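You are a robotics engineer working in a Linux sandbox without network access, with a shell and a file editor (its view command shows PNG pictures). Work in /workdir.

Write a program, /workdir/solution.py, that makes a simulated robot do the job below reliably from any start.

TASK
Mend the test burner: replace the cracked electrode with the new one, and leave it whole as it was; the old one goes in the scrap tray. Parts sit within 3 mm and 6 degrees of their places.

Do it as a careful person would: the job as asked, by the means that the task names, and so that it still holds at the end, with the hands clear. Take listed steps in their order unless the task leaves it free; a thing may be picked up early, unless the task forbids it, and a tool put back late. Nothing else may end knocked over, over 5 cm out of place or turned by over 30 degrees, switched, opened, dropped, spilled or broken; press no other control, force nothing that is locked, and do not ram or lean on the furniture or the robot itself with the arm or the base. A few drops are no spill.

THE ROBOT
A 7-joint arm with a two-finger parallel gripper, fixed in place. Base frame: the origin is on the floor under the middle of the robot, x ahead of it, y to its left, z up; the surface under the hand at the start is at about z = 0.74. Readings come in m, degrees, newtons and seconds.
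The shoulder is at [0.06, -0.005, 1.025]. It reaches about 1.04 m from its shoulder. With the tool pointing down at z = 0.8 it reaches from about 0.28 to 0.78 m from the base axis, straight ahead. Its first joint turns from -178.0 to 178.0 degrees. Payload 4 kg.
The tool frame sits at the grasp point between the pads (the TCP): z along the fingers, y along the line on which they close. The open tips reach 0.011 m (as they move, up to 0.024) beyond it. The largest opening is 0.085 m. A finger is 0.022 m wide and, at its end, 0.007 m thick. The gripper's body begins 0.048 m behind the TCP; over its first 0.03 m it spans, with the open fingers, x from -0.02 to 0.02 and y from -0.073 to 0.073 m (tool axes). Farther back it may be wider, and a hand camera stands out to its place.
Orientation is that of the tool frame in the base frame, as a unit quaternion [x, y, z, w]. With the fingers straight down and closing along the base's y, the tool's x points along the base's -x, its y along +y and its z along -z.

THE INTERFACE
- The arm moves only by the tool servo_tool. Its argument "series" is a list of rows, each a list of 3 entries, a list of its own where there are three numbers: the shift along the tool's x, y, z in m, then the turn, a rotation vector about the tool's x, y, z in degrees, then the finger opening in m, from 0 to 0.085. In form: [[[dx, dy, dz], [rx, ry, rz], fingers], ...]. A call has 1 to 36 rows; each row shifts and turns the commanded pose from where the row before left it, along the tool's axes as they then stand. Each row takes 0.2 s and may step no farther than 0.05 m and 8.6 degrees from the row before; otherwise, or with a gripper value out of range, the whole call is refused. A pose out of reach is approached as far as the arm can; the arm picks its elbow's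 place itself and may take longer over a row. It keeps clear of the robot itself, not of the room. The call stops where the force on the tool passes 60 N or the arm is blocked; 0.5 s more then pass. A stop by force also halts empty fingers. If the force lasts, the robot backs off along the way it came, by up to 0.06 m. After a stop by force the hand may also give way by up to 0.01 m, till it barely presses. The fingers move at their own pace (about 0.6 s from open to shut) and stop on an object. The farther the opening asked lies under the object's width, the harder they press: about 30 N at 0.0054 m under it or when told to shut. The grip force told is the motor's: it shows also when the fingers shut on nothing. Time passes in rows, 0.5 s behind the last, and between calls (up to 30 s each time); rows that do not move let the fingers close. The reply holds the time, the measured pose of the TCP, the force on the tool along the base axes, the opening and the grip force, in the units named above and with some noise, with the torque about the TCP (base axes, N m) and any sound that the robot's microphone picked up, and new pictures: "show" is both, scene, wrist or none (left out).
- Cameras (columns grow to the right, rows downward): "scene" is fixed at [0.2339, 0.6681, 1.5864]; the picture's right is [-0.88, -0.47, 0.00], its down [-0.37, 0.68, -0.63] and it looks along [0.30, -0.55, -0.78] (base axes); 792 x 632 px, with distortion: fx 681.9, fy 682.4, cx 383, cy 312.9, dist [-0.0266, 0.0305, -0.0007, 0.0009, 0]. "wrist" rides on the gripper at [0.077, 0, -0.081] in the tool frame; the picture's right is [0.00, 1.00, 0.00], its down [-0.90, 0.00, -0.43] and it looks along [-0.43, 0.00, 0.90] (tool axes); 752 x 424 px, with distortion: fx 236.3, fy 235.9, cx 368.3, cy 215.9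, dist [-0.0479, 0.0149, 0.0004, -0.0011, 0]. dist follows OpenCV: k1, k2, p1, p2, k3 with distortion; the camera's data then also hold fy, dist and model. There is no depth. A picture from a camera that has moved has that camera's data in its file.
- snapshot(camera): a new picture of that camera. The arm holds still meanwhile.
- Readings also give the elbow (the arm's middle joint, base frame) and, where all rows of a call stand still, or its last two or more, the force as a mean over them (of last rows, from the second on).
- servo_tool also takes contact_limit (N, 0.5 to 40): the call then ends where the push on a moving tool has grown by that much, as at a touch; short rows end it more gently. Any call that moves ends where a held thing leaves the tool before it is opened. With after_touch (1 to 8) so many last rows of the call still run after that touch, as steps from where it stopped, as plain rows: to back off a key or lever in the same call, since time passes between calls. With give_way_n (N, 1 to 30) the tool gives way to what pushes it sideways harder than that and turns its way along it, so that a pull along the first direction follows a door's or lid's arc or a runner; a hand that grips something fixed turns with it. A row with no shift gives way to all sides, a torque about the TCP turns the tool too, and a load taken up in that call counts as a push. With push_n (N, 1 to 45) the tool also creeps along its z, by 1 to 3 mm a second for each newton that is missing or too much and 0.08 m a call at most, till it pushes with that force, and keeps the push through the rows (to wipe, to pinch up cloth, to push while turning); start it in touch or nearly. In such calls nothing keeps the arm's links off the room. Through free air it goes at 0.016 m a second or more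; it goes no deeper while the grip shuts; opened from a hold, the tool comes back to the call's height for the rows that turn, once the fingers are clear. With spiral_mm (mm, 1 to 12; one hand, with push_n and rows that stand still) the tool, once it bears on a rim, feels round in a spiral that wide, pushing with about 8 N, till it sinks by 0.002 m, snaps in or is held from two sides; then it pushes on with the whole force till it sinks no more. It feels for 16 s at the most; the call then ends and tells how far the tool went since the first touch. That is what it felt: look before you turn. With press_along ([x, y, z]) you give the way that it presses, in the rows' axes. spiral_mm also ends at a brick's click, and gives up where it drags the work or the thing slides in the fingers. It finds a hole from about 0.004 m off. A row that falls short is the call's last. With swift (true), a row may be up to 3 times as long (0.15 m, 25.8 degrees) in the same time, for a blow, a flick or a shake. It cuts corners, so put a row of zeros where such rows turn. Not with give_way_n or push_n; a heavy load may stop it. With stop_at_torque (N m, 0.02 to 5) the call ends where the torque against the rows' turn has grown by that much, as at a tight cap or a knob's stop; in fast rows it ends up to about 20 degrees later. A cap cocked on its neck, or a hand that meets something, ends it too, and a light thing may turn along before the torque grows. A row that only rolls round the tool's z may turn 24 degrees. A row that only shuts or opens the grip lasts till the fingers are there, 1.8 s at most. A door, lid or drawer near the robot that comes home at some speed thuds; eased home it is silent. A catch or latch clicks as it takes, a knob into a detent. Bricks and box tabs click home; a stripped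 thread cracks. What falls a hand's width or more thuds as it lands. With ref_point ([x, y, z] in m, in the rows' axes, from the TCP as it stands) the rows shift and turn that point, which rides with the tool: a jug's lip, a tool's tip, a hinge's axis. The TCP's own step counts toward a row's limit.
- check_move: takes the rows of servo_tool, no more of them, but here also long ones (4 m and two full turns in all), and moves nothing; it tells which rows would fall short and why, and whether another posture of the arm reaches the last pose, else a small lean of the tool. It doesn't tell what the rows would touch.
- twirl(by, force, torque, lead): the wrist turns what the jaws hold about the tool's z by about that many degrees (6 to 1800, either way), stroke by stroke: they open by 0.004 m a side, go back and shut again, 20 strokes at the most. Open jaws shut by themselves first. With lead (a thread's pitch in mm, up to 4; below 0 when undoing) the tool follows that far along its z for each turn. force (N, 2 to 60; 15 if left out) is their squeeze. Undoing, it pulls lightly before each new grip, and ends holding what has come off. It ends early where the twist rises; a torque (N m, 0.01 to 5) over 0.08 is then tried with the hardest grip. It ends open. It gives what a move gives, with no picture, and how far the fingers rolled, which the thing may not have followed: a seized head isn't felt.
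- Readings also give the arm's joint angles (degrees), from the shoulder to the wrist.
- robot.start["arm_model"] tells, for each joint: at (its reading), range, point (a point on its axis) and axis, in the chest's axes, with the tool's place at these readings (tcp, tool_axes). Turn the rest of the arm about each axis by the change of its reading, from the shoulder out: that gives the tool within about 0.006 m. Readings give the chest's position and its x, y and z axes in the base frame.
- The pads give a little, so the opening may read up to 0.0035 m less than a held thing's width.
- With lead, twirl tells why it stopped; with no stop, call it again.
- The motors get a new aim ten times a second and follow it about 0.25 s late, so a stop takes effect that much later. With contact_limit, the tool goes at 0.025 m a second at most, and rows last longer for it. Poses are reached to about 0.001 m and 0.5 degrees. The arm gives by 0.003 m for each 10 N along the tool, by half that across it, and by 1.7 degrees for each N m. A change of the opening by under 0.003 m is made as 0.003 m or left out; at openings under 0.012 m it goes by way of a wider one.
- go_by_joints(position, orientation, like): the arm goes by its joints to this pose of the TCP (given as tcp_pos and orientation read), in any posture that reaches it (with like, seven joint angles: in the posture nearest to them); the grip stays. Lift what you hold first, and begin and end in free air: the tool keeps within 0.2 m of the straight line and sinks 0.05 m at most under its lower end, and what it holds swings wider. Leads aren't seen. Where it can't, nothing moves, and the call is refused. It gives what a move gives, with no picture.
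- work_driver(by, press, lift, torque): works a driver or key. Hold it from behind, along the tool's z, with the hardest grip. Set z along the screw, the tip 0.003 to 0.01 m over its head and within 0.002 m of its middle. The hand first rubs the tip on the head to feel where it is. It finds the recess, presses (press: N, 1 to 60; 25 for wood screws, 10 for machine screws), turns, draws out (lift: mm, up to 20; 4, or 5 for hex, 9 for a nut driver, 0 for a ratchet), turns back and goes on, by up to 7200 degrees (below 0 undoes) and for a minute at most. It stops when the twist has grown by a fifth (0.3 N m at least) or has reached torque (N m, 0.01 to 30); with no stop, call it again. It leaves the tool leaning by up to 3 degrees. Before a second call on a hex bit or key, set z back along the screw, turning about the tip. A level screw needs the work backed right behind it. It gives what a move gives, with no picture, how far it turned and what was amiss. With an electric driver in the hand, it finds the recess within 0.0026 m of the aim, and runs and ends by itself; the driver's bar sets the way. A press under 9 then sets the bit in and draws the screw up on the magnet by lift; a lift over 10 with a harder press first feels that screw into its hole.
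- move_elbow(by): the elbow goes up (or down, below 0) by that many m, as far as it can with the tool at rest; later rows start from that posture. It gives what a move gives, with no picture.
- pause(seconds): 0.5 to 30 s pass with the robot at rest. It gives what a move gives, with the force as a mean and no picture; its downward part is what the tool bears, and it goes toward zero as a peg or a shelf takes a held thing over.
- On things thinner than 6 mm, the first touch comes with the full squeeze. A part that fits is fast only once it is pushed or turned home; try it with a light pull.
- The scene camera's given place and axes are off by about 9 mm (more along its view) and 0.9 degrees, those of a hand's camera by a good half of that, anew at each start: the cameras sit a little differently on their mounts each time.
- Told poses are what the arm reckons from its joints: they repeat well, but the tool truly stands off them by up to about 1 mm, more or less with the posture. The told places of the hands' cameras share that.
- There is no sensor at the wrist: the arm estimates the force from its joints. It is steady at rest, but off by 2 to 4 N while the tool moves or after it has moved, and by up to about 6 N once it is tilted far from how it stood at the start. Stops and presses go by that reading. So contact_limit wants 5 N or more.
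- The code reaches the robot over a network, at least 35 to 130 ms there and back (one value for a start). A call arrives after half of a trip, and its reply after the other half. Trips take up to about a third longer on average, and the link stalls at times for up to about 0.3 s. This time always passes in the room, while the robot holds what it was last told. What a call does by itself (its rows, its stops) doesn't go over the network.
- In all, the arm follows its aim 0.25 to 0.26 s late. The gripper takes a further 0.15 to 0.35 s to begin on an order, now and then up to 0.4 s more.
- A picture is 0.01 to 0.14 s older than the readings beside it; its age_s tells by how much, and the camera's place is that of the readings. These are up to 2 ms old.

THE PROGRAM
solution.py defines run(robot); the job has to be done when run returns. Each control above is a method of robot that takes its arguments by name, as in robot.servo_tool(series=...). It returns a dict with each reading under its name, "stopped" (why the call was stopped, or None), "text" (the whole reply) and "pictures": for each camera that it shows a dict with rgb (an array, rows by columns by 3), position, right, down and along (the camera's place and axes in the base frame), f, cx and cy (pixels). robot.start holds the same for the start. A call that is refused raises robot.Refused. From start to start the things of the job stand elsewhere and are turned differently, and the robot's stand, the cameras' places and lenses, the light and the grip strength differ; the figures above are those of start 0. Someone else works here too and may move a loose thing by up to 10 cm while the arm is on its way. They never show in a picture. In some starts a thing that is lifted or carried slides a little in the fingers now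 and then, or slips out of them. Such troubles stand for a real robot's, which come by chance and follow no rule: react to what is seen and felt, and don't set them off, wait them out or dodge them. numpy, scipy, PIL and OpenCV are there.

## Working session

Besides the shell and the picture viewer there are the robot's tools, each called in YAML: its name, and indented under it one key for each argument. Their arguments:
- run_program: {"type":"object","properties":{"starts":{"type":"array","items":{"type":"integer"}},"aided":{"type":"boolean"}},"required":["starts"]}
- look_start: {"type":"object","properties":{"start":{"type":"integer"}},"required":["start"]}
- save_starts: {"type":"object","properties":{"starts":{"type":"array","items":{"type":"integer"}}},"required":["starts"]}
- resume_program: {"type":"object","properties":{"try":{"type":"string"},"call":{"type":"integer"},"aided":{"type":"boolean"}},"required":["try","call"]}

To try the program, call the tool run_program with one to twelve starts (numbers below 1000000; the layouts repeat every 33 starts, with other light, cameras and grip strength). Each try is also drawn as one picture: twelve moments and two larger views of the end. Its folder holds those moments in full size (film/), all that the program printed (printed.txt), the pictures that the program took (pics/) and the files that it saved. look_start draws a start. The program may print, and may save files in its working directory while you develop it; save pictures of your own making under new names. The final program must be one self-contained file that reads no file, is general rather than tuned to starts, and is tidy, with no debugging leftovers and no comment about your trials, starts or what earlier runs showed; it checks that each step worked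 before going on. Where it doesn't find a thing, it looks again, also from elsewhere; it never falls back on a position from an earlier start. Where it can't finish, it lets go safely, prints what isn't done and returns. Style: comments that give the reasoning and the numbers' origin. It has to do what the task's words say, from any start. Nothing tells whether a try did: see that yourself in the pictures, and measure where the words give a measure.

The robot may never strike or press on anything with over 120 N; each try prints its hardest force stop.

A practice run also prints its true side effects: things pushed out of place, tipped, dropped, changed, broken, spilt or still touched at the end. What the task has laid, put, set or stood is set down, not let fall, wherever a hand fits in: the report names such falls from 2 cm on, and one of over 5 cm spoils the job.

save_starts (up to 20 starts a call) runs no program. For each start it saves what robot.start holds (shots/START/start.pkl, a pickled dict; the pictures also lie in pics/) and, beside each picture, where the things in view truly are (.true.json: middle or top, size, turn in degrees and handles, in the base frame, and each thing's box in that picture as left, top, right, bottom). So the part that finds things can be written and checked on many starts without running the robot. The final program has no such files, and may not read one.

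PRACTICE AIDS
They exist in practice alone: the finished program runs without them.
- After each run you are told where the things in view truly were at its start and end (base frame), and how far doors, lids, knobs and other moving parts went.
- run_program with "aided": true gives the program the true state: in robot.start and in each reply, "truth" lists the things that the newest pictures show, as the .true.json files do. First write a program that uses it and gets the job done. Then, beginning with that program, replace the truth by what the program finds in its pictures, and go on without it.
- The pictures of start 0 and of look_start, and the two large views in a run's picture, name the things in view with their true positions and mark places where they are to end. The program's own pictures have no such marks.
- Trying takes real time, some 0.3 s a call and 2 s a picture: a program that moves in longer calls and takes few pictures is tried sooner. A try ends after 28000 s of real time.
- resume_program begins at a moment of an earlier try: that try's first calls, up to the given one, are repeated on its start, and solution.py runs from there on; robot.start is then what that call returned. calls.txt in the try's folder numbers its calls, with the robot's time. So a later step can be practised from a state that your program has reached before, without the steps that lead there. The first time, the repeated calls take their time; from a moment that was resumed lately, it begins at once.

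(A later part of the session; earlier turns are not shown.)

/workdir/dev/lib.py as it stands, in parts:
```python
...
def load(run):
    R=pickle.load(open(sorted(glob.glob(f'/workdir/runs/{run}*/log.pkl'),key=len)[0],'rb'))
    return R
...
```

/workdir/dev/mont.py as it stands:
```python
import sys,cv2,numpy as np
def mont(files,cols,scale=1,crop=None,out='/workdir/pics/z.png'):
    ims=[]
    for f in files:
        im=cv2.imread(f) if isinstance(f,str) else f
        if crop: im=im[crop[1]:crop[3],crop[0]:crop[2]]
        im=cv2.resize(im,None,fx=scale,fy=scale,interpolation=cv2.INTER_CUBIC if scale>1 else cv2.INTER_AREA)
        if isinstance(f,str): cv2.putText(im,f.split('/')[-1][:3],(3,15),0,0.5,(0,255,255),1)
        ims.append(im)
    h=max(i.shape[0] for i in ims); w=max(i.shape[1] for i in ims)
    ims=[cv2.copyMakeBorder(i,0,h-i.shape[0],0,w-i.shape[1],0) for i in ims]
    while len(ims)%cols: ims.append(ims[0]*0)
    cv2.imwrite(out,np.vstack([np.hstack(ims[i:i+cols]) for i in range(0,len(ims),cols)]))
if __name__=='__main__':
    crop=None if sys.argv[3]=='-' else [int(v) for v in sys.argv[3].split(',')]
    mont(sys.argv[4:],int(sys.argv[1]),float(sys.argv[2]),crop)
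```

```bash
cd /workdir; export OMP_NUM_THREADS=1; python3 - <<'E'
import json,glob,cv2,numpy as np,sys
sys.path.insert(0,'dev')
from mont import mont
fs=sorted(glob.glob('runs/064_start232/pics/*wrist.json')); sel=[]
for i,f in enumerate(fs):
    j=json.load(open(f)); p=np.array(j['position'])
    if i>12 and np.hypot(*(p[:2]-(0.156,0.721)))<0.13: sel.append(i); print(i,f[-14:],np.round(p,3))
print(len(fs))
idx=list(range(sel[0]-2,sel[0]+4))
mont([fs[i].replace('.json','.png') for i in idx],3,0.8,(130,20,630,424))
E
sed -n 98,116p runs/064_start232/calls.txt | tr '\n' ';'
```

```text
24 088_wrist.json [0.17  0.638 0.89 ]
36 127_wrist.json [0.16  0.769 0.927]
37 135_wrist.json [0.16  0.77  0.929]
38 137_wrist.json [0.227 0.677 0.911]
53 189_wrist.json [0.225 0.663 0.89 ]
54 191_wrist.json [0.225 0.663 0.86 ]
55 195_wrist.json [0.225 0.663 0.843]
56 197_wrist.json [0.224 0.663 0.851]
67
98 262.4 s servo_tool;99 264.5 s servo_tool;100 265.3 s servo_tool;101 271.4 s servo_tool;102 272.2 s servo_tool;103 276.8 s servo_tool;104 279.3 s servo_tool;105 281.4 s servo_tool;106 282.9 s servo_tool;107 284.7 s servo_tool;108 286.9 s servo_tool;109 287.7 s servo_tool;110 291.8 s servo_tool;111 292.6 s servo_tool;112 296.8 s servo_tool;113 297.6 s servo_tool;114 299.3 s servo_tool;115 300.1 s servo_tool;116 301.0 s servo_tool;
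```

View /workdir/pics/z.png

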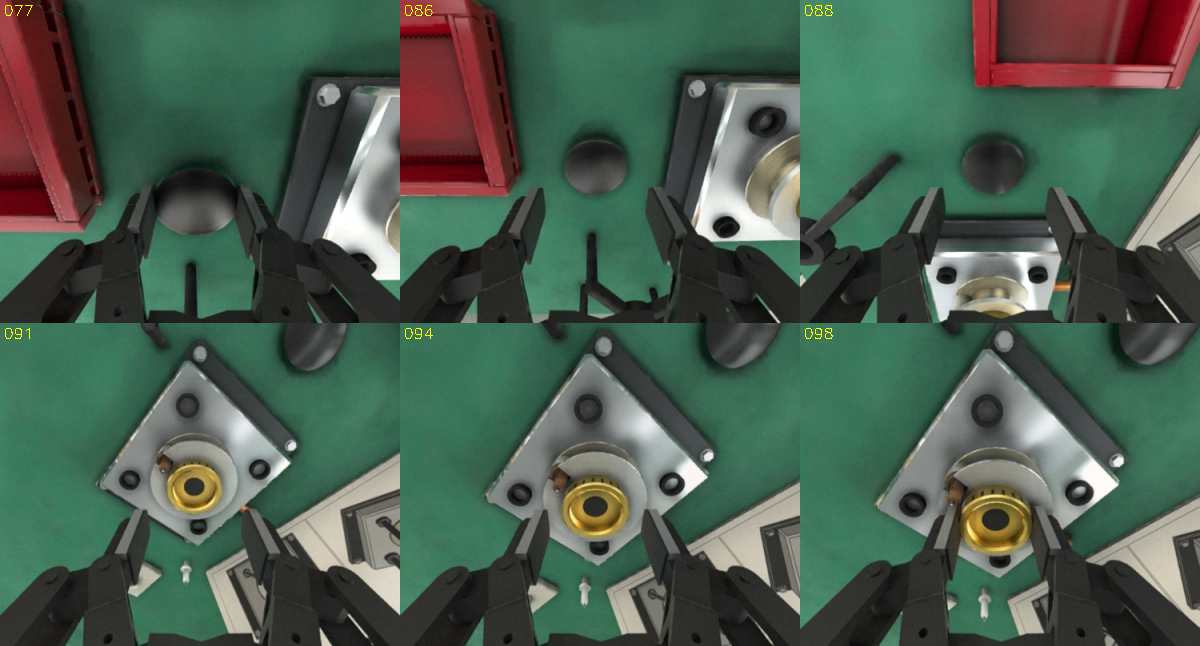

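```bash
cd /workdir; export OMP_NUM_THREADS=1; python3 - <<'E'
import json,glob,cv2,numpy as np,sys
sys.path.insert(0,'dev')
from mont import mont
fs=sorted(glob.glob('runs/064_start232/pics/*wrist.json'))
print(' '.join(f"{f[-14:-11]}:{json.load(open(f))['position'][2]:.3f}" for f in fs))
mont([f.replace('.json','.png') for f in fs[13:19]+fs[28:32]+fs[35:39]][:14],5,0.52,(130,20,630,424))
E
```

```text
000:1.121 007:1.102 012:1.022 015:0.972 018:0.972 022:1.002 025:1.021 028:1.021 030:1.021 033:1.021 038:0.961 041:0.961 044:0.971 046:0.942 051:0.921 053:0.930 060:0.961 062:0.960 066:0.950 068:0.921 072:0.906 075:0.915 077:0.857 086:0.892 088:0.889 091:0.943 094:0.913 098:0.897 100:0.925 103:0.877 110:0.911 113:0.910 115:0.974 117:0.944 122:0.915 124:0.932 127:0.927 135:0.929 137:0.911 139:0.922 141:0.892 146:0.866 148:0.873 150:0.922 158:0.943 161:0.944 165:0.911 167:0.881 171:0.865 173:0.873 176:0.930 183:0.943 186:0.943 189:0.890 191:0.860 195:0.843 197:0.851 201:0.920 208:0.949 210:0.950 214:0.941 216:0.911 220:0.891 222:0.899 224:0.935 232:0.971 234:0.971
```

View /workdir/pics/z.png

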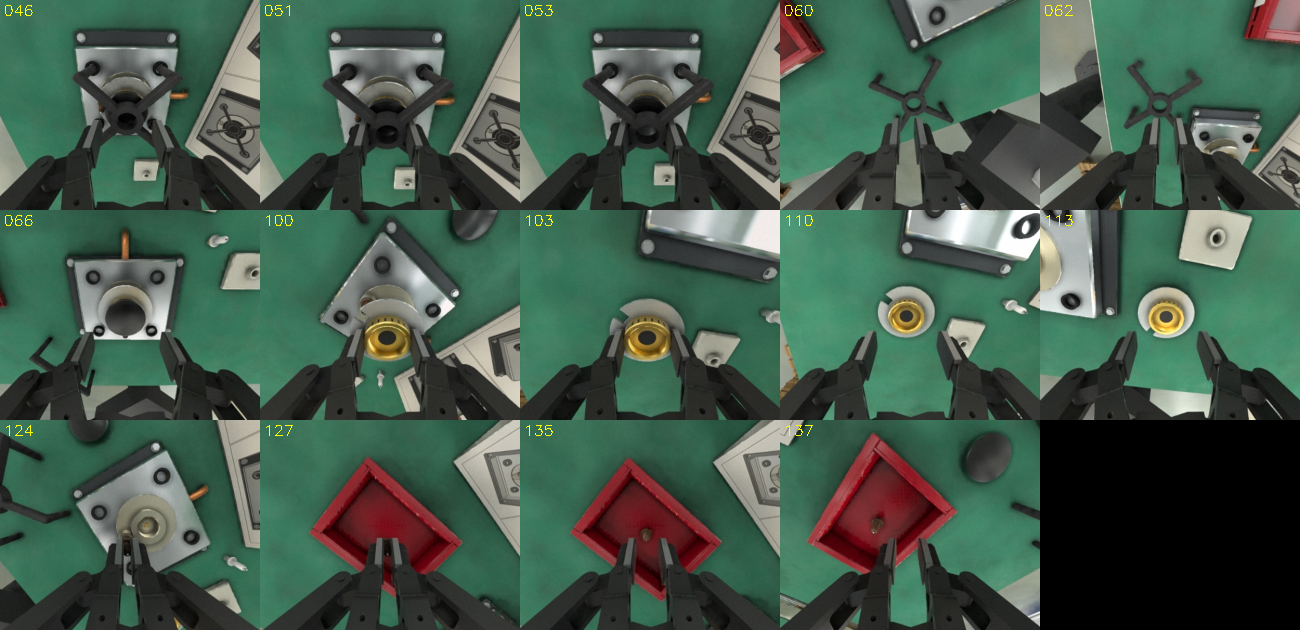

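run_program:
  starts: [243,244,245,246,247,248,249,250,251,252,253]

```text
start 243: the program ran to its end; ended at 453 s after 210 calls; force stops 0; side effects: none; picture: runs/065_start243/film.png
truly, at the start (base frame, m): new electrode middle [0.665, -0.169, 0.759], turned 97.0 degrees; flame crown middle [0.52, 0.0, 0.789], turned 180.0 degrees; enamel cap middle [0.52, 0.0, 0.807], turned -90.0 degrees; pan support middle [0.52, 0.0, 0.801], turned -90.0 degrees; cracked electrode middle [0.489, 0.0, 0.792], turned -90.0 degrees; scrap tray top [0.57, 0.3, 0.746], turned -90.0 degrees; electrode board middle [0.57, -0.2, 0.749], turned -90.0 degrees
truly, at the end (base frame, m): new electrode middle [0.489, 0.0, 0.792], turned 103.0 degrees; flame crown middle [0.52, -0.001, 0.789], turned -180.0 degrees; enamel cap middle [0.52, 0.0, 0.807], turned -90.0 degrees; pan support middle [0.521, 0.0, 0.801], turned -90.0 degrees; cracked electrode middle [0.568, 0.301, 0.765], turned -90.0 degrees; scrap tray top [0.57, 0.3, 0.746], turned -90.0 degrees; electrode board middle [0.57, -0.2, 0.749], turned -90.0 degrees; leaflet middle [0.803, 0.128, 0.873], turned -92.0 degrees; scrap tray middle [0.57, 0.3, 0.757], turned -90.0 degrees
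Trying again: the flame crown is not where it was set down.
The burner is whole again with the new electrode; the old one is in the scrap tray.

start 244: the program ran to its end; ended at 453 s after 203 calls; force stops 0; side effects: none; picture: runs/065_start244/film.png
truly, at the start (base frame, m): new electrode middle [0.409, -0.064, 0.759], turned -122.0 degrees; flame crown middle [0.52, 0.0, 0.789], turned 180.0 degrees; enamel cap middle [0.52, 0.0, 0.807], turned -90.0 degrees; pan support middle [0.52, 0.0, 0.801], turned -90.0 degrees; cracked electrode middle [0.489, 0.0, 0.792], turned -90.0 degrees; scrap tray top [0.57, 0.3, 0.746], turned -90.0 degrees; scrap tray middle [0.57, 0.3, 0.757], turned -90.0 degrees; leaflet middle [0.738, -0.105, 0.873], turned -95.0 degrees; electrode board middle [0.57, -0.2, 0.749], turned -90.0 degrees
truly, at the end (base frame, m): new electrode middle [0.488, 0.0, 0.792], turned -120.0 degrees; flame crown middle [0.52, -0.001, 0.789], turned -180.0 degrees; enamel cap middle [0.52, 0.0, 0.807], turned -90.0 degrees; pan support middle [0.52, 0.0, 0.801], turned -90.0 degrees; cracked electrode middle [0.569, 0.3, 0.765], turned -90.0 degrees; scrap tray top [0.57, 0.3, 0.746], turned -90.0 degrees; leaflet middle [0.738, -0.105, 0.873], turned -95.0 degrees; electrode board middle [0.57, -0.2, 0.749], turned -90.0 degrees; scrap tray middle [0.57, 0.3, 0.757], turned -90.0 degrees
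The burner is whole again with the new electrode; the old one is in the scrap tray.

start 245: the program ran to its end; ended at 443 s after 204 calls; force stops 0; side effects: none; picture: runs/065_start245/film.png
truly, at the start (base frame, m): new electrode middle [0.597, 0.132, 0.759], turned -71.0 degrees; flame crown middle [0.52, 0.2, 0.789], turned 180.0 degrees; enamel cap middle [0.52, 0.2, 0.807], turned -90.0 degrees; pan support middle [0.52, 0.2, 0.801], turned -90.0 degrees; cracked electrode middle [0.489, 0.2, 0.792], turned -90.0 degrees; scrap tray top [0.57, 0.5, 0.746], turned -90.0 degrees
truly, at the end (base frame, m): new electrode middle [0.488, 0.2, 0.792], turned -74.0 degrees; flame crown middle [0.52, 0.2, 0.789], turned -178.0 degrees; enamel cap middle [0.52, 0.2, 0.807], turned -89.0 degrees; pan support middle [0.521, 0.2, 0.801], turned -90.0 degrees; cracked electrode middle [0.57, 0.5, 0.765], turned -130.0 degrees; scrap tray top [0.57, 0.5, 0.746], turned -90.0 degrees; electrode board middle [0.57, 0.0, 0.749], turned -90.0 degrees; leaflet middle [0.804, 0.151, 0.873], turned -102.0 degrees; scrap tray middle [0.57, 0.5, 0.757], turned -90.0 degrees
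The burner is whole again with the new electrode; the old one is in the scrap tray.

start 246: the program ran to its end; ended at 434 s after 202 calls; force stops 0; side effects: none; picture: runs/065_start246/film.png
truly, at the start (base frame, m): new electrode middle [0.417, 0.379, 0.759], turned 100.0 degrees; flame crown middle [0.439, 0.509, 0.789], turned -135.0 degrees; enamel cap middle [0.439, 0.509, 0.807], turned -45.0 degrees; pan support middle [0.439, 0.509, 0.801], turned -45.0 degrees; cracked electrode middle [0.417, 0.487, 0.792], turned -45.0 degrees; scrap tray top [0.262, 0.757, 0.746], turned -45.0 degrees
truly, at the end (base frame, m): new electrode middle [0.417, 0.487, 0.792], turned 105.0 degrees; flame crown middle [0.439, 0.51, 0.789], turned -136.0 degrees; enamel cap middle [0.439, 0.51, 0.807], turned -46.0 degrees; pan support middle [0.44, 0.509, 0.801], turned -45.0 degrees; cracked electrode middle [0.262, 0.76, 0.765], turned 15.0 degrees; scrap tray top [0.262, 0.757, 0.746], turned -45.0 degrees; electrode board middle [0.615, 0.403, 0.749], turned -45.0 degrees; leaflet middle [0.638, 0.712, 0.873], turned -49.0 degrees; scrap tray middle [0.262, 0.757, 0.757], turned -45.0 degrees
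The burner is whole again with the new electrode; the old one is in the scrap tray.

start 247: the program ran to its end; ended at 445 s after 203 calls; force stops 0; side effects: none; picture: runs/065_start247/film.png
truly, at the start (base frame, m): new electrode middle [0.43, 0.005, 0.759], turned 119.0 degrees; flame crown middle [0.52, 0.2, 0.789], turned 180.0 degrees; enamel cap middle [0.52, 0.2, 0.807], turned -90.0 degrees; pan support middle [0.52, 0.2, 0.801], turned -90.0 degrees; cracked electrode middle [0.489, 0.2, 0.792], turned -90.0 degrees; scrap tray top [0.57, 0.5, 0.746], turned -90.0 degrees; scrap tray middle [0.57, 0.5, 0.757], turned -90.0 degrees; electrode board middle [0.57, 0.0, 0.749], turned -90.0 degrees; leaflet middle [0.81, 0.151, 0.873], turned -77.0 degrees
truly, at the end (base frame, m): new electrode middle [0.489, 0.2, 0.792], turned 115.0 degrees; flame crown middle [0.52, 0.2, 0.789], turned 180.0 degrees; enamel cap middle [0.52, 0.199, 0.807], turned -90.0 degrees; pan support middle [0.52, 0.199, 0.801], turned -90.0 degrees; cracked electrode middle [0.569, 0.5, 0.765], turned -130.0 degrees; scrap tray top [0.57, 0.5, 0.746], turned -90.0 degrees; electrode board middle [0.57, 0.0, 0.749], turned -90.0 degrees; leaflet middle [0.81, 0.151, 0.873], turned -77.0 degrees; scrap tray middle [0.57, 0.5, 0.757], turned -90.0 degrees
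The burner is whole again with the new electrode; the old one is in the scrap tray.

start 248: the program ran to its end; ended at 443 s after 203 calls; force stops 0; side effects: none; picture: runs/065_start248/film.png
truly, at the start (base frame, m): new electrode middle [0.31, 0.317, 0.759], turned -145.0 degrees; flame crown middle [0.297, 0.509, 0.789], turned -135.0 degrees; enamel cap middle [0.297, 0.509, 0.807], turned -45.0 degrees; pan support middle [0.297, 0.509, 0.801], turned -45.0 degrees; cracked electrode middle [0.275, 0.487, 0.792], turned -45.0 degrees; scrap tray top [0.12, 0.757, 0.746], turned -45.0 degrees
truly, at the end (base frame, m): new electrode middle [0.275, 0.487, 0.792], turned -139.0 degrees; flame crown middle [0.297, 0.509, 0.789], turned -136.0 degrees; enamel cap middle [0.298, 0.509, 0.807], turned -45.0 degrees; pan support middle [0.297, 0.509, 0.801], turned -45.0 degrees; cracked electrode middle [0.12, 0.757, 0.765], turned -65.0 degrees; scrap tray top [0.12, 0.757, 0.746], turned -45.0 degrees; leaflet middle [0.511, 0.667, 0.873], turned -57.0 degrees; electrode board middle [0.474, 0.403, 0.749], turned -45.0 degrees; scrap tray middle [0.12, 0.757, 0.757], turned -45.0 degrees
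The burner is whole again with the new electrode; the old one is in the scrap tray.

start 249: the program ran to its end; ended at 485 s after 221 calls; force stops 0; side effects: none; picture: runs/065_start249/film.png
truly, at the start (base frame, m): new electrode middle [0.331, 0.381, 0.759], turned 142.0 degrees; flame crown middle [0.333, 0.545, 0.789], turned -135.0 degrees; enamel cap middle [0.332, 0.544, 0.807], turned -45.0 degrees; pan support middle [0.332, 0.544, 0.801], turned -45.0 degrees; cracked electrode middle [0.311, 0.522, 0.792], turned -45.0 degrees; scrap tray top [0.156, 0.792, 0.746], turned -45.0 degrees; electrode board middle [0.509, 0.438, 0.749], turned -45.0 degrees
truly, at the end (base frame, m): new electrode middle [0.311, 0.523, 0.792], turned 142.0 degrees; flame crown middle [0.332, 0.545, 0.789], turned -133.0 degrees; enamel cap middle [0.332, 0.545, 0.807], turned -29.0 degrees; pan support middle [0.333, 0.545, 0.801], turned -45.0 degrees; cracked electrode middle [0.156, 0.795, 0.765], turned -85.0 degrees; scrap tray top [0.156, 0.792, 0.746], turned -45.0 degrees; leaflet middle [0.41, 0.784, 0.873], turned -46.0 degrees; electrode board middle [0.509, 0.438, 0.749], turned -45.0 degrees; scrap tray middle [0.156, 0.792, 0.757], turned -45.0 degrees
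Trying again: the arm was stopped: stopped in row 5: the held thing left the tool; the commanded pose is now the measured one.
The burner is whole again with the new electrode; the old one is in the scrap tray.

start 250: the program ran to its end; ended at 500 s after 231 calls; force stops 0; side effects: none; picture: runs/065_start250/film.png
truly, at the start (base frame, m): new electrode middle [0.502, 0.38, 0.747], turned -123.0 degrees; flame crown middle [0.403, 0.474, 0.789], turned -135.0 degrees; enamel cap middle [0.403, 0.474, 0.807], turned -45.0 degrees; pan support middle [0.403, 0.474, 0.801], turned -45.0 degrees; cracked electrode middle [0.381, 0.452, 0.792], turned -45.0 degrees; scrap tray top [0.226, 0.721, 0.746], turned -45.0 degrees; scrap tray middle [0.226, 0.721, 0.757], turned -45.0 degrees
truly, at the end (base frame, m): new electrode middle [0.381, 0.452, 0.792], turned 4.0 degrees; flame crown middle [0.403, 0.475, 0.789], turned -136.0 degrees; enamel cap middle [0.402, 0.474, 0.807], turned -45.0 degrees; pan support middle [0.403, 0.474, 0.801], turned -45.0 degrees; cracked electrode middle [0.227, 0.723, 0.765], turned -85.0 degrees; scrap tray top [0.226, 0.721, 0.746], turned -45.0 degrees; leaflet middle [0.608, 0.636, 0.873], turned -32.0 degrees; electrode board middle [0.58, 0.368, 0.749], turned -45.0 degrees; scrap tray middle [0.226, 0.721, 0.757], turned -45.0 degrees
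Trying again: the flame crown is not where it was.
Trying again: the arm was stopped: stopped in row 4: the held thing left the tool; the commanded pose is now the measured one.
The burner is whole again with the new electrode; the old one is in the scrap tray.

start 251: the program ran to its end; ended at 444 s after 203 calls; force stops 0; side effects: none; picture: runs/065_start251/film.png
truly, at the start (base frame, m): new electrode middle [0.636, 0.376, 0.759], turned 84.0 degrees; flame crown middle [0.368, 0.438, 0.789], turned -135.0 degrees; enamel cap middle [0.368, 0.438, 0.807], turned -45.0 degrees; pan support middle [0.368, 0.438, 0.801], turned -45.0 degrees; cracked electrode middle [0.346, 0.416, 0.792], turned -45.0 degrees; scrap tray top [0.191, 0.686, 0.746], turned -45.0 degrees; electrode board middle [0.545, 0.332, 0.749], turned -45.0 degrees
truly, at the end (base frame, m): new electrode middle [0.346, 0.416, 0.792], turned 84.0 degrees; flame crown middle [0.368, 0.439, 0.789], turned -136.0 degrees; enamel cap middle [0.368, 0.438, 0.807], turned -45.0 degrees; pan support middle [0.368, 0.438, 0.801], turned -45.0 degrees; cracked electrode middle [0.191, 0.686, 0.765], turned -66.0 degrees; scrap tray top [0.191, 0.686, 0.746], turned -45.0 degrees; electrode board middle [0.545, 0.332, 0.749], turned -45.0 degrees; leaflet middle [0.653, 0.554, 0.873], turned -45.0 degrees; scrap tray middle [0.191, 0.686, 0.757], turned -45.0 degrees
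The burner is whole again with the new electrode; the old one is in the scrap tray.

start 252: the program ran to its end; ended at 474 s after 221 calls; force stops 0; side effects: none; picture: runs/065_start252/film.png
truly, at the start (base frame, m): new electrode middle [0.483, 0.457, 0.759], turned 12.0 degrees; flame crown middle [0.333, 0.474, 0.789], turned -135.0 degrees; enamel cap middle [0.332, 0.474, 0.807], turned -45.0 degrees; pan support middle [0.332, 0.474, 0.801], turned -45.0 degrees; cracked electrode middle [0.311, 0.452, 0.792], turned -45.0 degrees; scrap tray top [0.156, 0.721, 0.746], turned -45.0 degrees; electrode board middle [0.509, 0.368, 0.749], turned -45.0 degrees; leaflet middle [0.574, 0.563, 0.873], turned -44.0 degrees
truly, at the end (base frame, m): new electrode middle [0.31, 0.452, 0.792], turned 18.0 degrees; flame crown middle [0.332, 0.474, 0.789], turned -136.0 degrees; enamel cap middle [0.332, 0.473, 0.807], turned -52.0 degrees; pan support middle [0.332, 0.474, 0.801], turned -45.0 degrees; cracked electrode middle [0.155, 0.722, 0.765], turned -65.0 degrees; scrap tray top [0.156, 0.721, 0.746], turned -45.0 degrees; leaflet middle [0.574, 0.563, 0.873], turned -44.0 degrees; electrode board middle [0.509, 0.368, 0.749], turned -45.0 degrees; scrap tray middle [0.156, 0.721, 0.757], turned -45.0 degrees
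Trying again: the arm was stopped: stopped in row 10: the held thing left the tool; the commanded pose is now the measured one.
The burner is whole again with the new electrode; the old one is in the scrap tray.

start 253: the program ran to its end; ended at 446 s after 203 calls; force stops 0; side effects: none; picture: runs/065_start253/film.png
truly, at the start (base frame, m): new electrode middle [0.405, -0.109, 0.759], turned -58.0 degrees; flame crown middle [0.52, 0.0, 0.789], turned 180.0 degrees; enamel cap middle [0.52, 0.0, 0.807], turned -90.0 degrees; pan support middle [0.52, 0.0, 0.801], turned -90.0 degrees; cracked electrode middle [0.489, 0.0, 0.792], turned -90.0 degrees; scrap tray top [0.57, 0.3, 0.746], turned -90.0 degrees; scrap tray middle [0.57, 0.3, 0.757], turned -90.0 degrees
truly, at the end (base frame, m): new electrode middle [0.489, 0.0, 0.792], turned -50.0 degrees; flame crown middle [0.52, 0.0, 0.789], turned 178.0 degrees; enamel cap middle [0.52, 0.0, 0.807], turned -89.0 degrees; pan support middle [0.52, -0.001, 0.801], turned -90.0 degrees; cracked electrode middle [0.57, 0.3, 0.765], turned -90.0 degrees; leaflet middle [0.757, 0.088, 0.873], turned -89.0 degrees; electrode board middle [0.57, -0.2, 0.749], turned -90.0 degrees; scrap tray middle [0.57, 0.3, 0.757], turned -90.0 degrees
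The burner is whole again with the new electrode; the old one is in the scrap tray.
```

run_program:
  starts: [254,255,256,257,258,259,260,261,262,263,264]

```text
start 254: the program ran to its end; ended at 466 s after 205 calls; force stops 0; side effects: none; picture: runs/066_start254/film.png
truly, at the start (base frame, m): new electrode middle [0.589, 0.3, 0.759], turned -139.0 degrees; flame crown middle [0.474, 0.474, 0.789], turned -135.0 degrees; enamel cap middle [0.474, 0.474, 0.807], turned -45.0 degrees; pan support middle [0.474, 0.474, 0.801], turned -45.0 degrees; cracked electrode middle [0.452, 0.452, 0.792], turned -45.0 degrees; scrap tray top [0.297, 0.721, 0.746], turned -45.0 degrees; electrode board middle [0.651, 0.368, 0.749], turned -45.0 degrees; scrap tray middle [0.297, 0.721, 0.757], turned -45.0 degrees
truly, at the end (base frame, m): new electrode middle [0.451, 0.452, 0.792], turned -136.0 degrees; flame crown middle [0.474, 0.474, 0.789], turned -139.0 degrees; enamel cap middle [0.474, 0.473, 0.807], turned -45.0 degrees; pan support middle [0.475, 0.474, 0.801], turned -45.0 degrees; cracked electrode middle [0.297, 0.724, 0.765], turned -65.0 degrees; scrap tray top [0.297, 0.721, 0.746], turned -45.0 degrees; electrode board middle [0.651, 0.368, 0.749], turned -45.0 degrees; leaflet middle [0.657, 0.73, 0.873], turned -46.0 degrees; scrap tray middle [0.297, 0.721, 0.757], turned -45.0 degrees
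The burner is whole again with the new electrode; the old one is in the scrap tray.

start 255: the program ran to its end; ended at 514 s after 226 calls; force stops 0; side effects: none; picture: runs/066_start255/film.png
truly, at the start (base frame, m): new electrode middle [0.45, 0.503, 0.759], turned -72.0 degrees; flame crown middle [0.297, 0.509, 0.789], turned -135.0 degrees; enamel cap middle [0.297, 0.509, 0.807], turned -45.0 degrees; pan support middle [0.297, 0.509, 0.801], turned -45.0 degrees; cracked electrode middle [0.275, 0.487, 0.792], turned -45.0 degrees; scrap tray top [0.12, 0.757, 0.746], turned -45.0 degrees; electrode board middle [0.474, 0.403, 0.749], turned -45.0 degrees
truly, at the end (base frame, m): new electrode middle [0.275, 0.487, 0.792], turned -73.0 degrees; flame crown middle [0.297, 0.509, 0.789], turned -133.0 degrees; enamel cap middle [0.297, 0.509, 0.807], turned -44.0 degrees; pan support middle [0.298, 0.509, 0.801], turned -45.0 degrees; cracked electrode middle [0.12, 0.756, 0.765], turned -65.0 degrees; scrap tray top [0.12, 0.757, 0.746], turned -45.0 degrees; leaflet middle [0.493, 0.675, 0.873], turned -53.0 degrees; electrode board middle [0.474, 0.403, 0.749], turned -45.0 degrees; scrap tray middle [0.12, 0.757, 0.757], turned -45.0 degrees
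Trying again: the arm was stopped: stopped in row 11: the held thing left the tool; the commanded pose is now the measured one.
The burner is whole again with the new electrode; the old one is in the scrap tray.

start 256: the program ran to its end; ended at 515 s after 230 calls; force stops 0; side effects: none; picture: runs/066_start256/film.png
truly, at the start (base frame, m): new electrode middle [0.529, 0.342, 0.759], turned 172.0 degrees; flame crown middle [0.439, 0.509, 0.789], turned -135.0 degrees; enamel cap middle [0.439, 0.509, 0.807], turned -45.0 degrees; pan support middle [0.439, 0.509, 0.801], turned -45.0 degrees; cracked electrode middle [0.417, 0.487, 0.792], turned -45.0 degrees; scrap tray top [0.262, 0.757, 0.746], turned -45.0 degrees
truly, at the end (base frame, m): new electrode middle [0.417, 0.488, 0.792], turned 172.0 degrees; flame crown middle [0.438, 0.509, 0.789], turned -135.0 degrees; enamel cap middle [0.438, 0.509, 0.807], turned -44.0 degrees; pan support middle [0.438, 0.51, 0.801], turned -45.0 degrees; cracked electrode middle [0.262, 0.758, 0.765], turned 15.0 degrees; scrap tray top [0.262, 0.757, 0.746], turned -45.0 degrees; leaflet middle [0.651, 0.677, 0.873], turned -31.0 degrees; electrode board middle [0.615, 0.403, 0.749], turned -45.0 degrees; scrap tray middle [0.262, 0.757, 0.757], turned -45.0 degrees
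The burner is whole again with the new electrode; the old one is in the scrap tray.

start 257: the program ran to its end; ended at 445 s after 204 calls; force stops 0; side effects: none; picture: runs/066_start257/film.png
truly, at the start (base frame, m): new electrode middle [0.442, -0.026, 0.759], turned -74.0 degrees; flame crown middle [0.52, 0.05, 0.789], turned 180.0 degrees; enamel cap middle [0.52, 0.05, 0.807], turned -90.0 degrees; pan support middle [0.52, 0.05, 0.801], turned -90.0 degrees; cracked electrode middle [0.489, 0.05, 0.792], turned -90.0 degrees; scrap tray top [0.57, 0.35, 0.746], turned -90.0 degrees; scrap tray middle [0.57, 0.35, 0.757], turned -90.0 degrees
truly, at the end (base frame, m): new electrode middle [0.489, 0.051, 0.792], turned -76.0 degrees; flame crown middle [0.52, 0.05, 0.789], turned 177.0 degrees; enamel cap middle [0.521, 0.05, 0.807], turned -90.0 degrees; pan support middle [0.521, 0.05, 0.801], turned -90.0 degrees; cracked electrode middle [0.57, 0.35, 0.765], turned -90.0 degrees; scrap tray top [0.57, 0.35, 0.746], turned -90.0 degrees; leaflet middle [0.764, -0.023, 0.873], turned -82.0 degrees; electrode board middle [0.57, -0.15, 0.749], turned -90.0 degrees; scrap tray middle [0.57, 0.35, 0.757], turned -90.0 degrees
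The burner is whole again with the new electrode; the old one is in the scrap tray.

start 258: the program ran to its end; ended at 432 s after 204 calls; force stops 0; side effects: none; picture: runs/066_start258/film.png
truly, at the start (base frame, m): new electrode middle [0.385, 0.142, 0.759], turned -146.0 degrees; flame crown middle [0.52, 0.2, 0.789], turned 180.0 degrees; enamel cap middle [0.52, 0.2, 0.807], turned -90.0 degrees; pan support middle [0.52, 0.2, 0.801], turned -90.0 degrees; cracked electrode middle [0.489, 0.2, 0.792], turned -90.0 degrees; scrap tray top [0.57, 0.5, 0.746], turned -90.0 degrees; electrode board middle [0.57, 0.0, 0.749], turned -90.0 degrees
truly, at the end (base frame, m): new electrode middle [0.489, 0.199, 0.792], turned -140.0 degrees; flame crown middle [0.52, 0.199, 0.789], turned -179.0 degrees; enamel cap middle [0.52, 0.2, 0.807], turned -90.0 degrees; pan support middle [0.52, 0.2, 0.801], turned -90.0 degrees; cracked electrode middle [0.571, 0.501, 0.765], turned -130.0 degrees; scrap tray top [0.57, 0.5, 0.746], turned -90.0 degrees; electrode board middle [0.57, 0.0, 0.749], turned -90.0 degrees; leaflet middle [0.805, 0.172, 0.873], turned -80.0 degrees; scrap tray middle [0.57, 0.5, 0.757], turned -90.0 degrees
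The burner is whole again with the new electrode; the old one is in the scrap tray.

start 259: the program ran to its end; ended at 484 s after 227 calls; force stops 0; side effects: none; picture: runs/066_start259/film.png
truly, at the start (base frame, m): new electrode middle [0.256, 0.456, 0.759], turned -23.0 degrees; flame crown middle [0.333, 0.545, 0.789], turned -135.0 degrees; enamel cap middle [0.332, 0.544, 0.807], turned -45.0 degrees; pan support middle [0.332, 0.544, 0.801], turned -45.0 degrees; cracked electrode middle [0.311, 0.522, 0.792], turned -45.0 degrees; scrap tray top [0.156, 0.792, 0.746], turned -45.0 degrees
truly, at the end (base frame, m): new electrode middle [0.31, 0.522, 0.792], turned -22.0 degrees; flame crown middle [0.332, 0.545, 0.789], turned -133.0 degrees; enamel cap middle [0.333, 0.545, 0.807], turned -45.0 degrees; pan support middle [0.333, 0.544, 0.801], turned -45.0 degrees; leaflet middle [0.532, 0.69, 0.873], turned -36.0 degrees; electrode board middle [0.509, 0.438, 0.749], turned -45.0 degrees; scrap tray middle [0.156, 0.792, 0.757], turned -45.0 degrees
Trying again: the arm was stopped: stopped in row 10: the held thing left the tool; the commanded pose is now the measured one.
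The burner is whole again with the new electrode; the old one is in the scrap tray.

start 260: the program ran to its end; ended at 494 s after 226 calls; force stops 0; side effects: none; picture: runs/066_start260/film.png
truly, at the start (base frame, m): new electrode middle [0.491, -0.06, 0.759], turned -85.0 degrees; flame crown middle [0.52, 0.1, 0.789], turned 180.0 degrees; enamel cap middle [0.52, 0.1, 0.807], turned -90.0 degrees; pan support middle [0.52, 0.1, 0.801], turned -90.0 degrees; cracked electrode middle [0.489, 0.1, 0.792], turned -90.0 degrees; scrap tray top [0.57, 0.4, 0.746], turned -90.0 degrees; electrode board middle [0.57, -0.1, 0.749], turned -90.0 degrees
truly, at the end (base frame, m): new electrode middle [0.489, 0.099, 0.792], turned -90.0 degrees; flame crown middle [0.52, 0.1, 0.789], turned -179.0 degrees; enamel cap middle [0.519, 0.1, 0.807], turned -93.0 degrees; pan support middle [0.521, 0.101, 0.801], turned -90.0 degrees; cracked electrode middle [0.569, 0.401, 0.765], turned -90.0 degrees; scrap tray top [0.57, 0.4, 0.746], turned -90.0 degrees; electrode board middle [0.57, -0.1, 0.749], turned -90.0 degrees; leaflet middle [0.83, 0.11, 0.873], turned -87.0 degrees; scrap tray middle [0.57, 0.4, 0.757], turned -90.0 degrees
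Trying again: the arm was stopped: stopped in row 18: the held thing left the tool; the commanded pose is now the measured one.
The burner is whole again with the new electrode; the old one is in the scrap tray.

start 261: the program ran to its end; ended at 442 s after 203 calls; force stops 0; side effects: none; picture: runs/066_start261/film.png
truly, at the start (base frame, m): new electrode middle [0.273, 0.412, 0.759], turned 16.0 degrees; flame crown middle [0.297, 0.509, 0.789], turned -135.0 degrees; enamel cap middle [0.297, 0.509, 0.807], turned -45.0 degrees; pan support middle [0.297, 0.509, 0.801], turned -45.0 degrees; cracked electrode middle [0.275, 0.487, 0.792], turned -45.0 degrees; scrap tray top [0.12, 0.757, 0.746], turned -45.0 degrees; electrode board middle [0.474, 0.403, 0.749], turned -45.0 degrees
truly, at the end (base frame, m): new electrode middle [0.275, 0.487, 0.792], turned 20.0 degrees; flame crown middle [0.298, 0.509, 0.789], turned -135.0 degrees; enamel cap middle [0.297, 0.508, 0.807], turned -45.0 degrees; pan support middle [0.297, 0.51, 0.801], turned -45.0 degrees; cracked electrode middle [0.12, 0.759, 0.765], turned -85.0 degrees; scrap tray top [0.12, 0.757, 0.746], turned -45.0 degrees; leaflet middle [0.499, 0.613, 0.873], turned -52.0 degrees; electrode board middle [0.474, 0.403, 0.749], turned -45.0 degrees; scrap tray middle [0.12, 0.757, 0.757], turned -45.0 degrees
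The burner is whole again with the new electrode; the old one is in the scrap tray.

start 262: the program ran to its end; ended at 462 s after 213 calls; force stops 0; side effects: none; picture: runs/066_start262/film.png
truly, at the start (base frame, m): new electrode middle [0.334, 0.472, 0.759], turned -126.0 degrees; flame crown middle [0.439, 0.509, 0.789], turned -135.0 degrees; enamel cap middle [0.438, 0.509, 0.807], turned -45.0 degrees; pan support middle [0.438, 0.509, 0.801], turned -45.0 degrees; cracked electrode middle [0.416, 0.487, 0.792], turned -45.0 degrees; scrap tray top [0.262, 0.757, 0.746], turned -45.0 degrees; electrode board middle [0.615, 0.403, 0.749], turned -45.0 degrees
truly, at the end (base frame, m): new electrode middle [0.416, 0.488, 0.792], turned -132.0 degrees; flame crown middle [0.438, 0.509, 0.789], turned -137.0 degrees; enamel cap middle [0.439, 0.509, 0.807], turned -45.0 degrees; pan support middle [0.438, 0.51, 0.801], turned -45.0 degrees; cracked electrode middle [0.261, 0.759, 0.765], turned 15.0 degrees; scrap tray top [0.262, 0.757, 0.746], turned -45.0 degrees; electrode board middle [0.615, 0.403, 0.749], turned -45.0 degrees; leaflet middle [0.612, 0.79, 0.873], turned -42.0 degrees; scrap tray middle [0.262, 0.757, 0.757], turned -45.0 degrees
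Trying again: the cap is not where it was.
The burner is whole again with the new electrode; the old one is in the scrap tray.

start 263: the program ran to its end; ended at 461 s after 206 calls; force stops 0; side effects: none; picture: runs/066_start263/film.png
truly, at the start (base frame, m): new electrode middle [0.477, -0.061, 0.759], turned -160.0 degrees; flame crown middle [0.52, 0.1, 0.789], turned 180.0 degrees; enamel cap middle [0.52, 0.1, 0.807], turned -90.0 degrees; pan support middle [0.52, 0.1, 0.801], turned -90.0 degrees; cracked electrode middle [0.489, 0.1, 0.792], turned -90.0 degrees; scrap tray top [0.57, 0.4, 0.746], turned -90.0 degrees; scrap tray middle [0.57, 0.4, 0.757], turned -90.0 degrees; leaflet middle [0.794, 0.105, 0.873], turned -83.0 degrees
truly, at the end (base frame, m): new electrode middle [0.489, 0.1, 0.792], turned -155.0 degrees; flame crown middle [0.521, 0.1, 0.789], turned -177.0 degrees; enamel cap middle [0.52, 0.1, 0.807], turned -90.0 degrees; pan support middle [0.521, 0.1, 0.801], turned -90.0 degrees; cracked electrode middle [0.569, 0.402, 0.765], turned -90.0 degrees; scrap tray top [0.57, 0.4, 0.746], turned -90.0 degrees; leaflet middle [0.794, 0.105, 0.873], turned -83.0 degrees; electrode board middle [0.57, -0.1, 0.749], turned -90.0 degrees; scrap tray middle [0.57, 0.4, 0.757], turned -90.0 degrees
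The burner is whole again with the new electrode; the old one is in the scrap tray.

start 264: the program ran to its end; ended at 438 s after 206 calls; force stops 0; side effects: none; picture: runs/066_start264/film.png
truly, at the start (base frame, m): new electrode middle [0.46, -0.109, 0.759], turned 10.0 degrees; flame crown middle [0.52, 0.15, 0.789], turned 180.0 degrees; enamel cap middle [0.52, 0.15, 0.807], turned -90.0 degrees; pan support middle [0.52, 0.15, 0.801], turned -90.0 degrees; cracked electrode middle [0.489, 0.15, 0.792], turned -90.0 degrees; scrap tray top [0.57, 0.45, 0.746], turned -90.0 degrees; scrap tray middle [0.57, 0.45, 0.757], turned -90.0 degrees
truly, at the end (base frame, m): new electrode middle [0.489, 0.151, 0.792], turned 13.0 degrees; flame crown middle [0.52, 0.151, 0.789], turned 180.0 degrees; enamel cap middle [0.519, 0.15, 0.807], turned -90.0 degrees; pan support middle [0.52, 0.151, 0.801], turned -90.0 degrees; cracked electrode middle [0.57, 0.452, 0.765], turned -30.0 degrees; scrap tray top [0.57, 0.45, 0.746], turned -90.0 degrees; electrode board middle [0.57, -0.05, 0.749], turned -90.0 degrees; leaflet middle [0.798, 0.268, 0.873], turned -101.0 degrees; scrap tray middle [0.57, 0.45, 0.757], turned -90.0 degrees
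The burner is whole again with the new electrode; the old one is in the scrap tray.
```

```bash
cd /workdir; export OMP_NUM_THREADS=1; cmp solution.py dev/cand_064.py && echo same; grep -c "" solution.py; grep -n "open(\|pickle\|truth\|CHAOS" solution.py; echo slips $(grep -l "left the tool" runs/06[456]_*/printed.txt | wc -l) $(cat runs/06[456]_*/printed.txt | grep -c "left the tool"); echo notwhere $(grep -l "not where" runs/06[456]_*/printed.txt | wc -l); echo done $(grep -l "whole again" runs/06[456]_*/printed.txt | wc -l); python3 - <<'E'
import json,glob,cv2,numpy as np,sys
sys.path.insert(0,'dev')
from mont import mont
ims=[]; best=[]; P=(0.156,0.792,0.75)
for f in sorted(glob.glob('runs/066_start259/pics/*wrist.json')):
    j=json.load(open(f)); d=np.array(P)-j['position']; z=d@j['along']
    if z>0.03:
        u=j['f']*(d@j['right'])/z+j['cx']; v=j['f']*(d@j['down'])/z+j['cy']
        if 60<u<690 and 50<v<370: best.append((f,u,v,np.linalg.norm(d)))
for f,u,v,r in [[b for b in best if b[3]<0.26][-1],best[-1]]:
    im=cv2.imread(f.replace('.json','.png')); x=int(np.clip(u-130,0,752-260)); y=int(np.clip(v-100,0,424-200))
    im=cv2.resize(im[y:y+200,x:x+260],None,fx=1.6,fy=1.6,interpolation=cv2.INTER_CUBIC); cv2.putText(im,f.split('/')[-1][:3],(3,15),0,0.6,(0,255,255),1); ims.append(im)
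last=cv2.imread(sorted(glob.glob('runs/066_start259/film/*'))[-1]); ims.append(cv2.resize(last,(401,320)))
mont(ims,3)
E
```

```text
same
1845
slips 7 7
notwhere 5
done 33
```

View /workdir/pics/z.png

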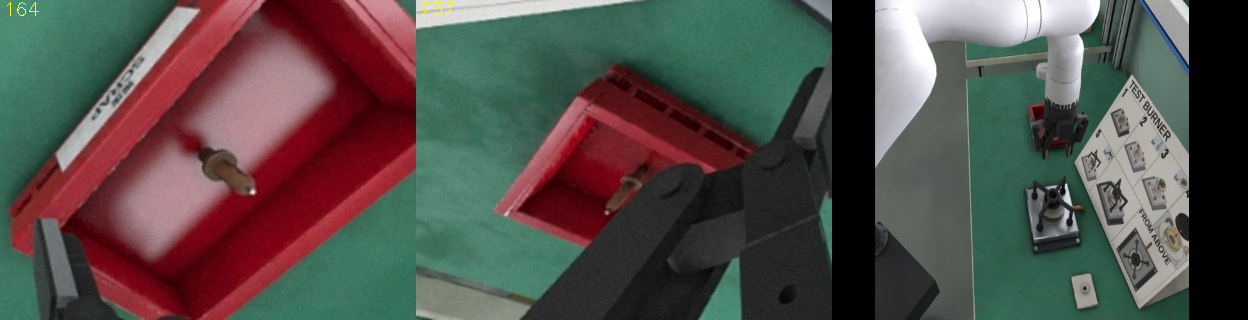

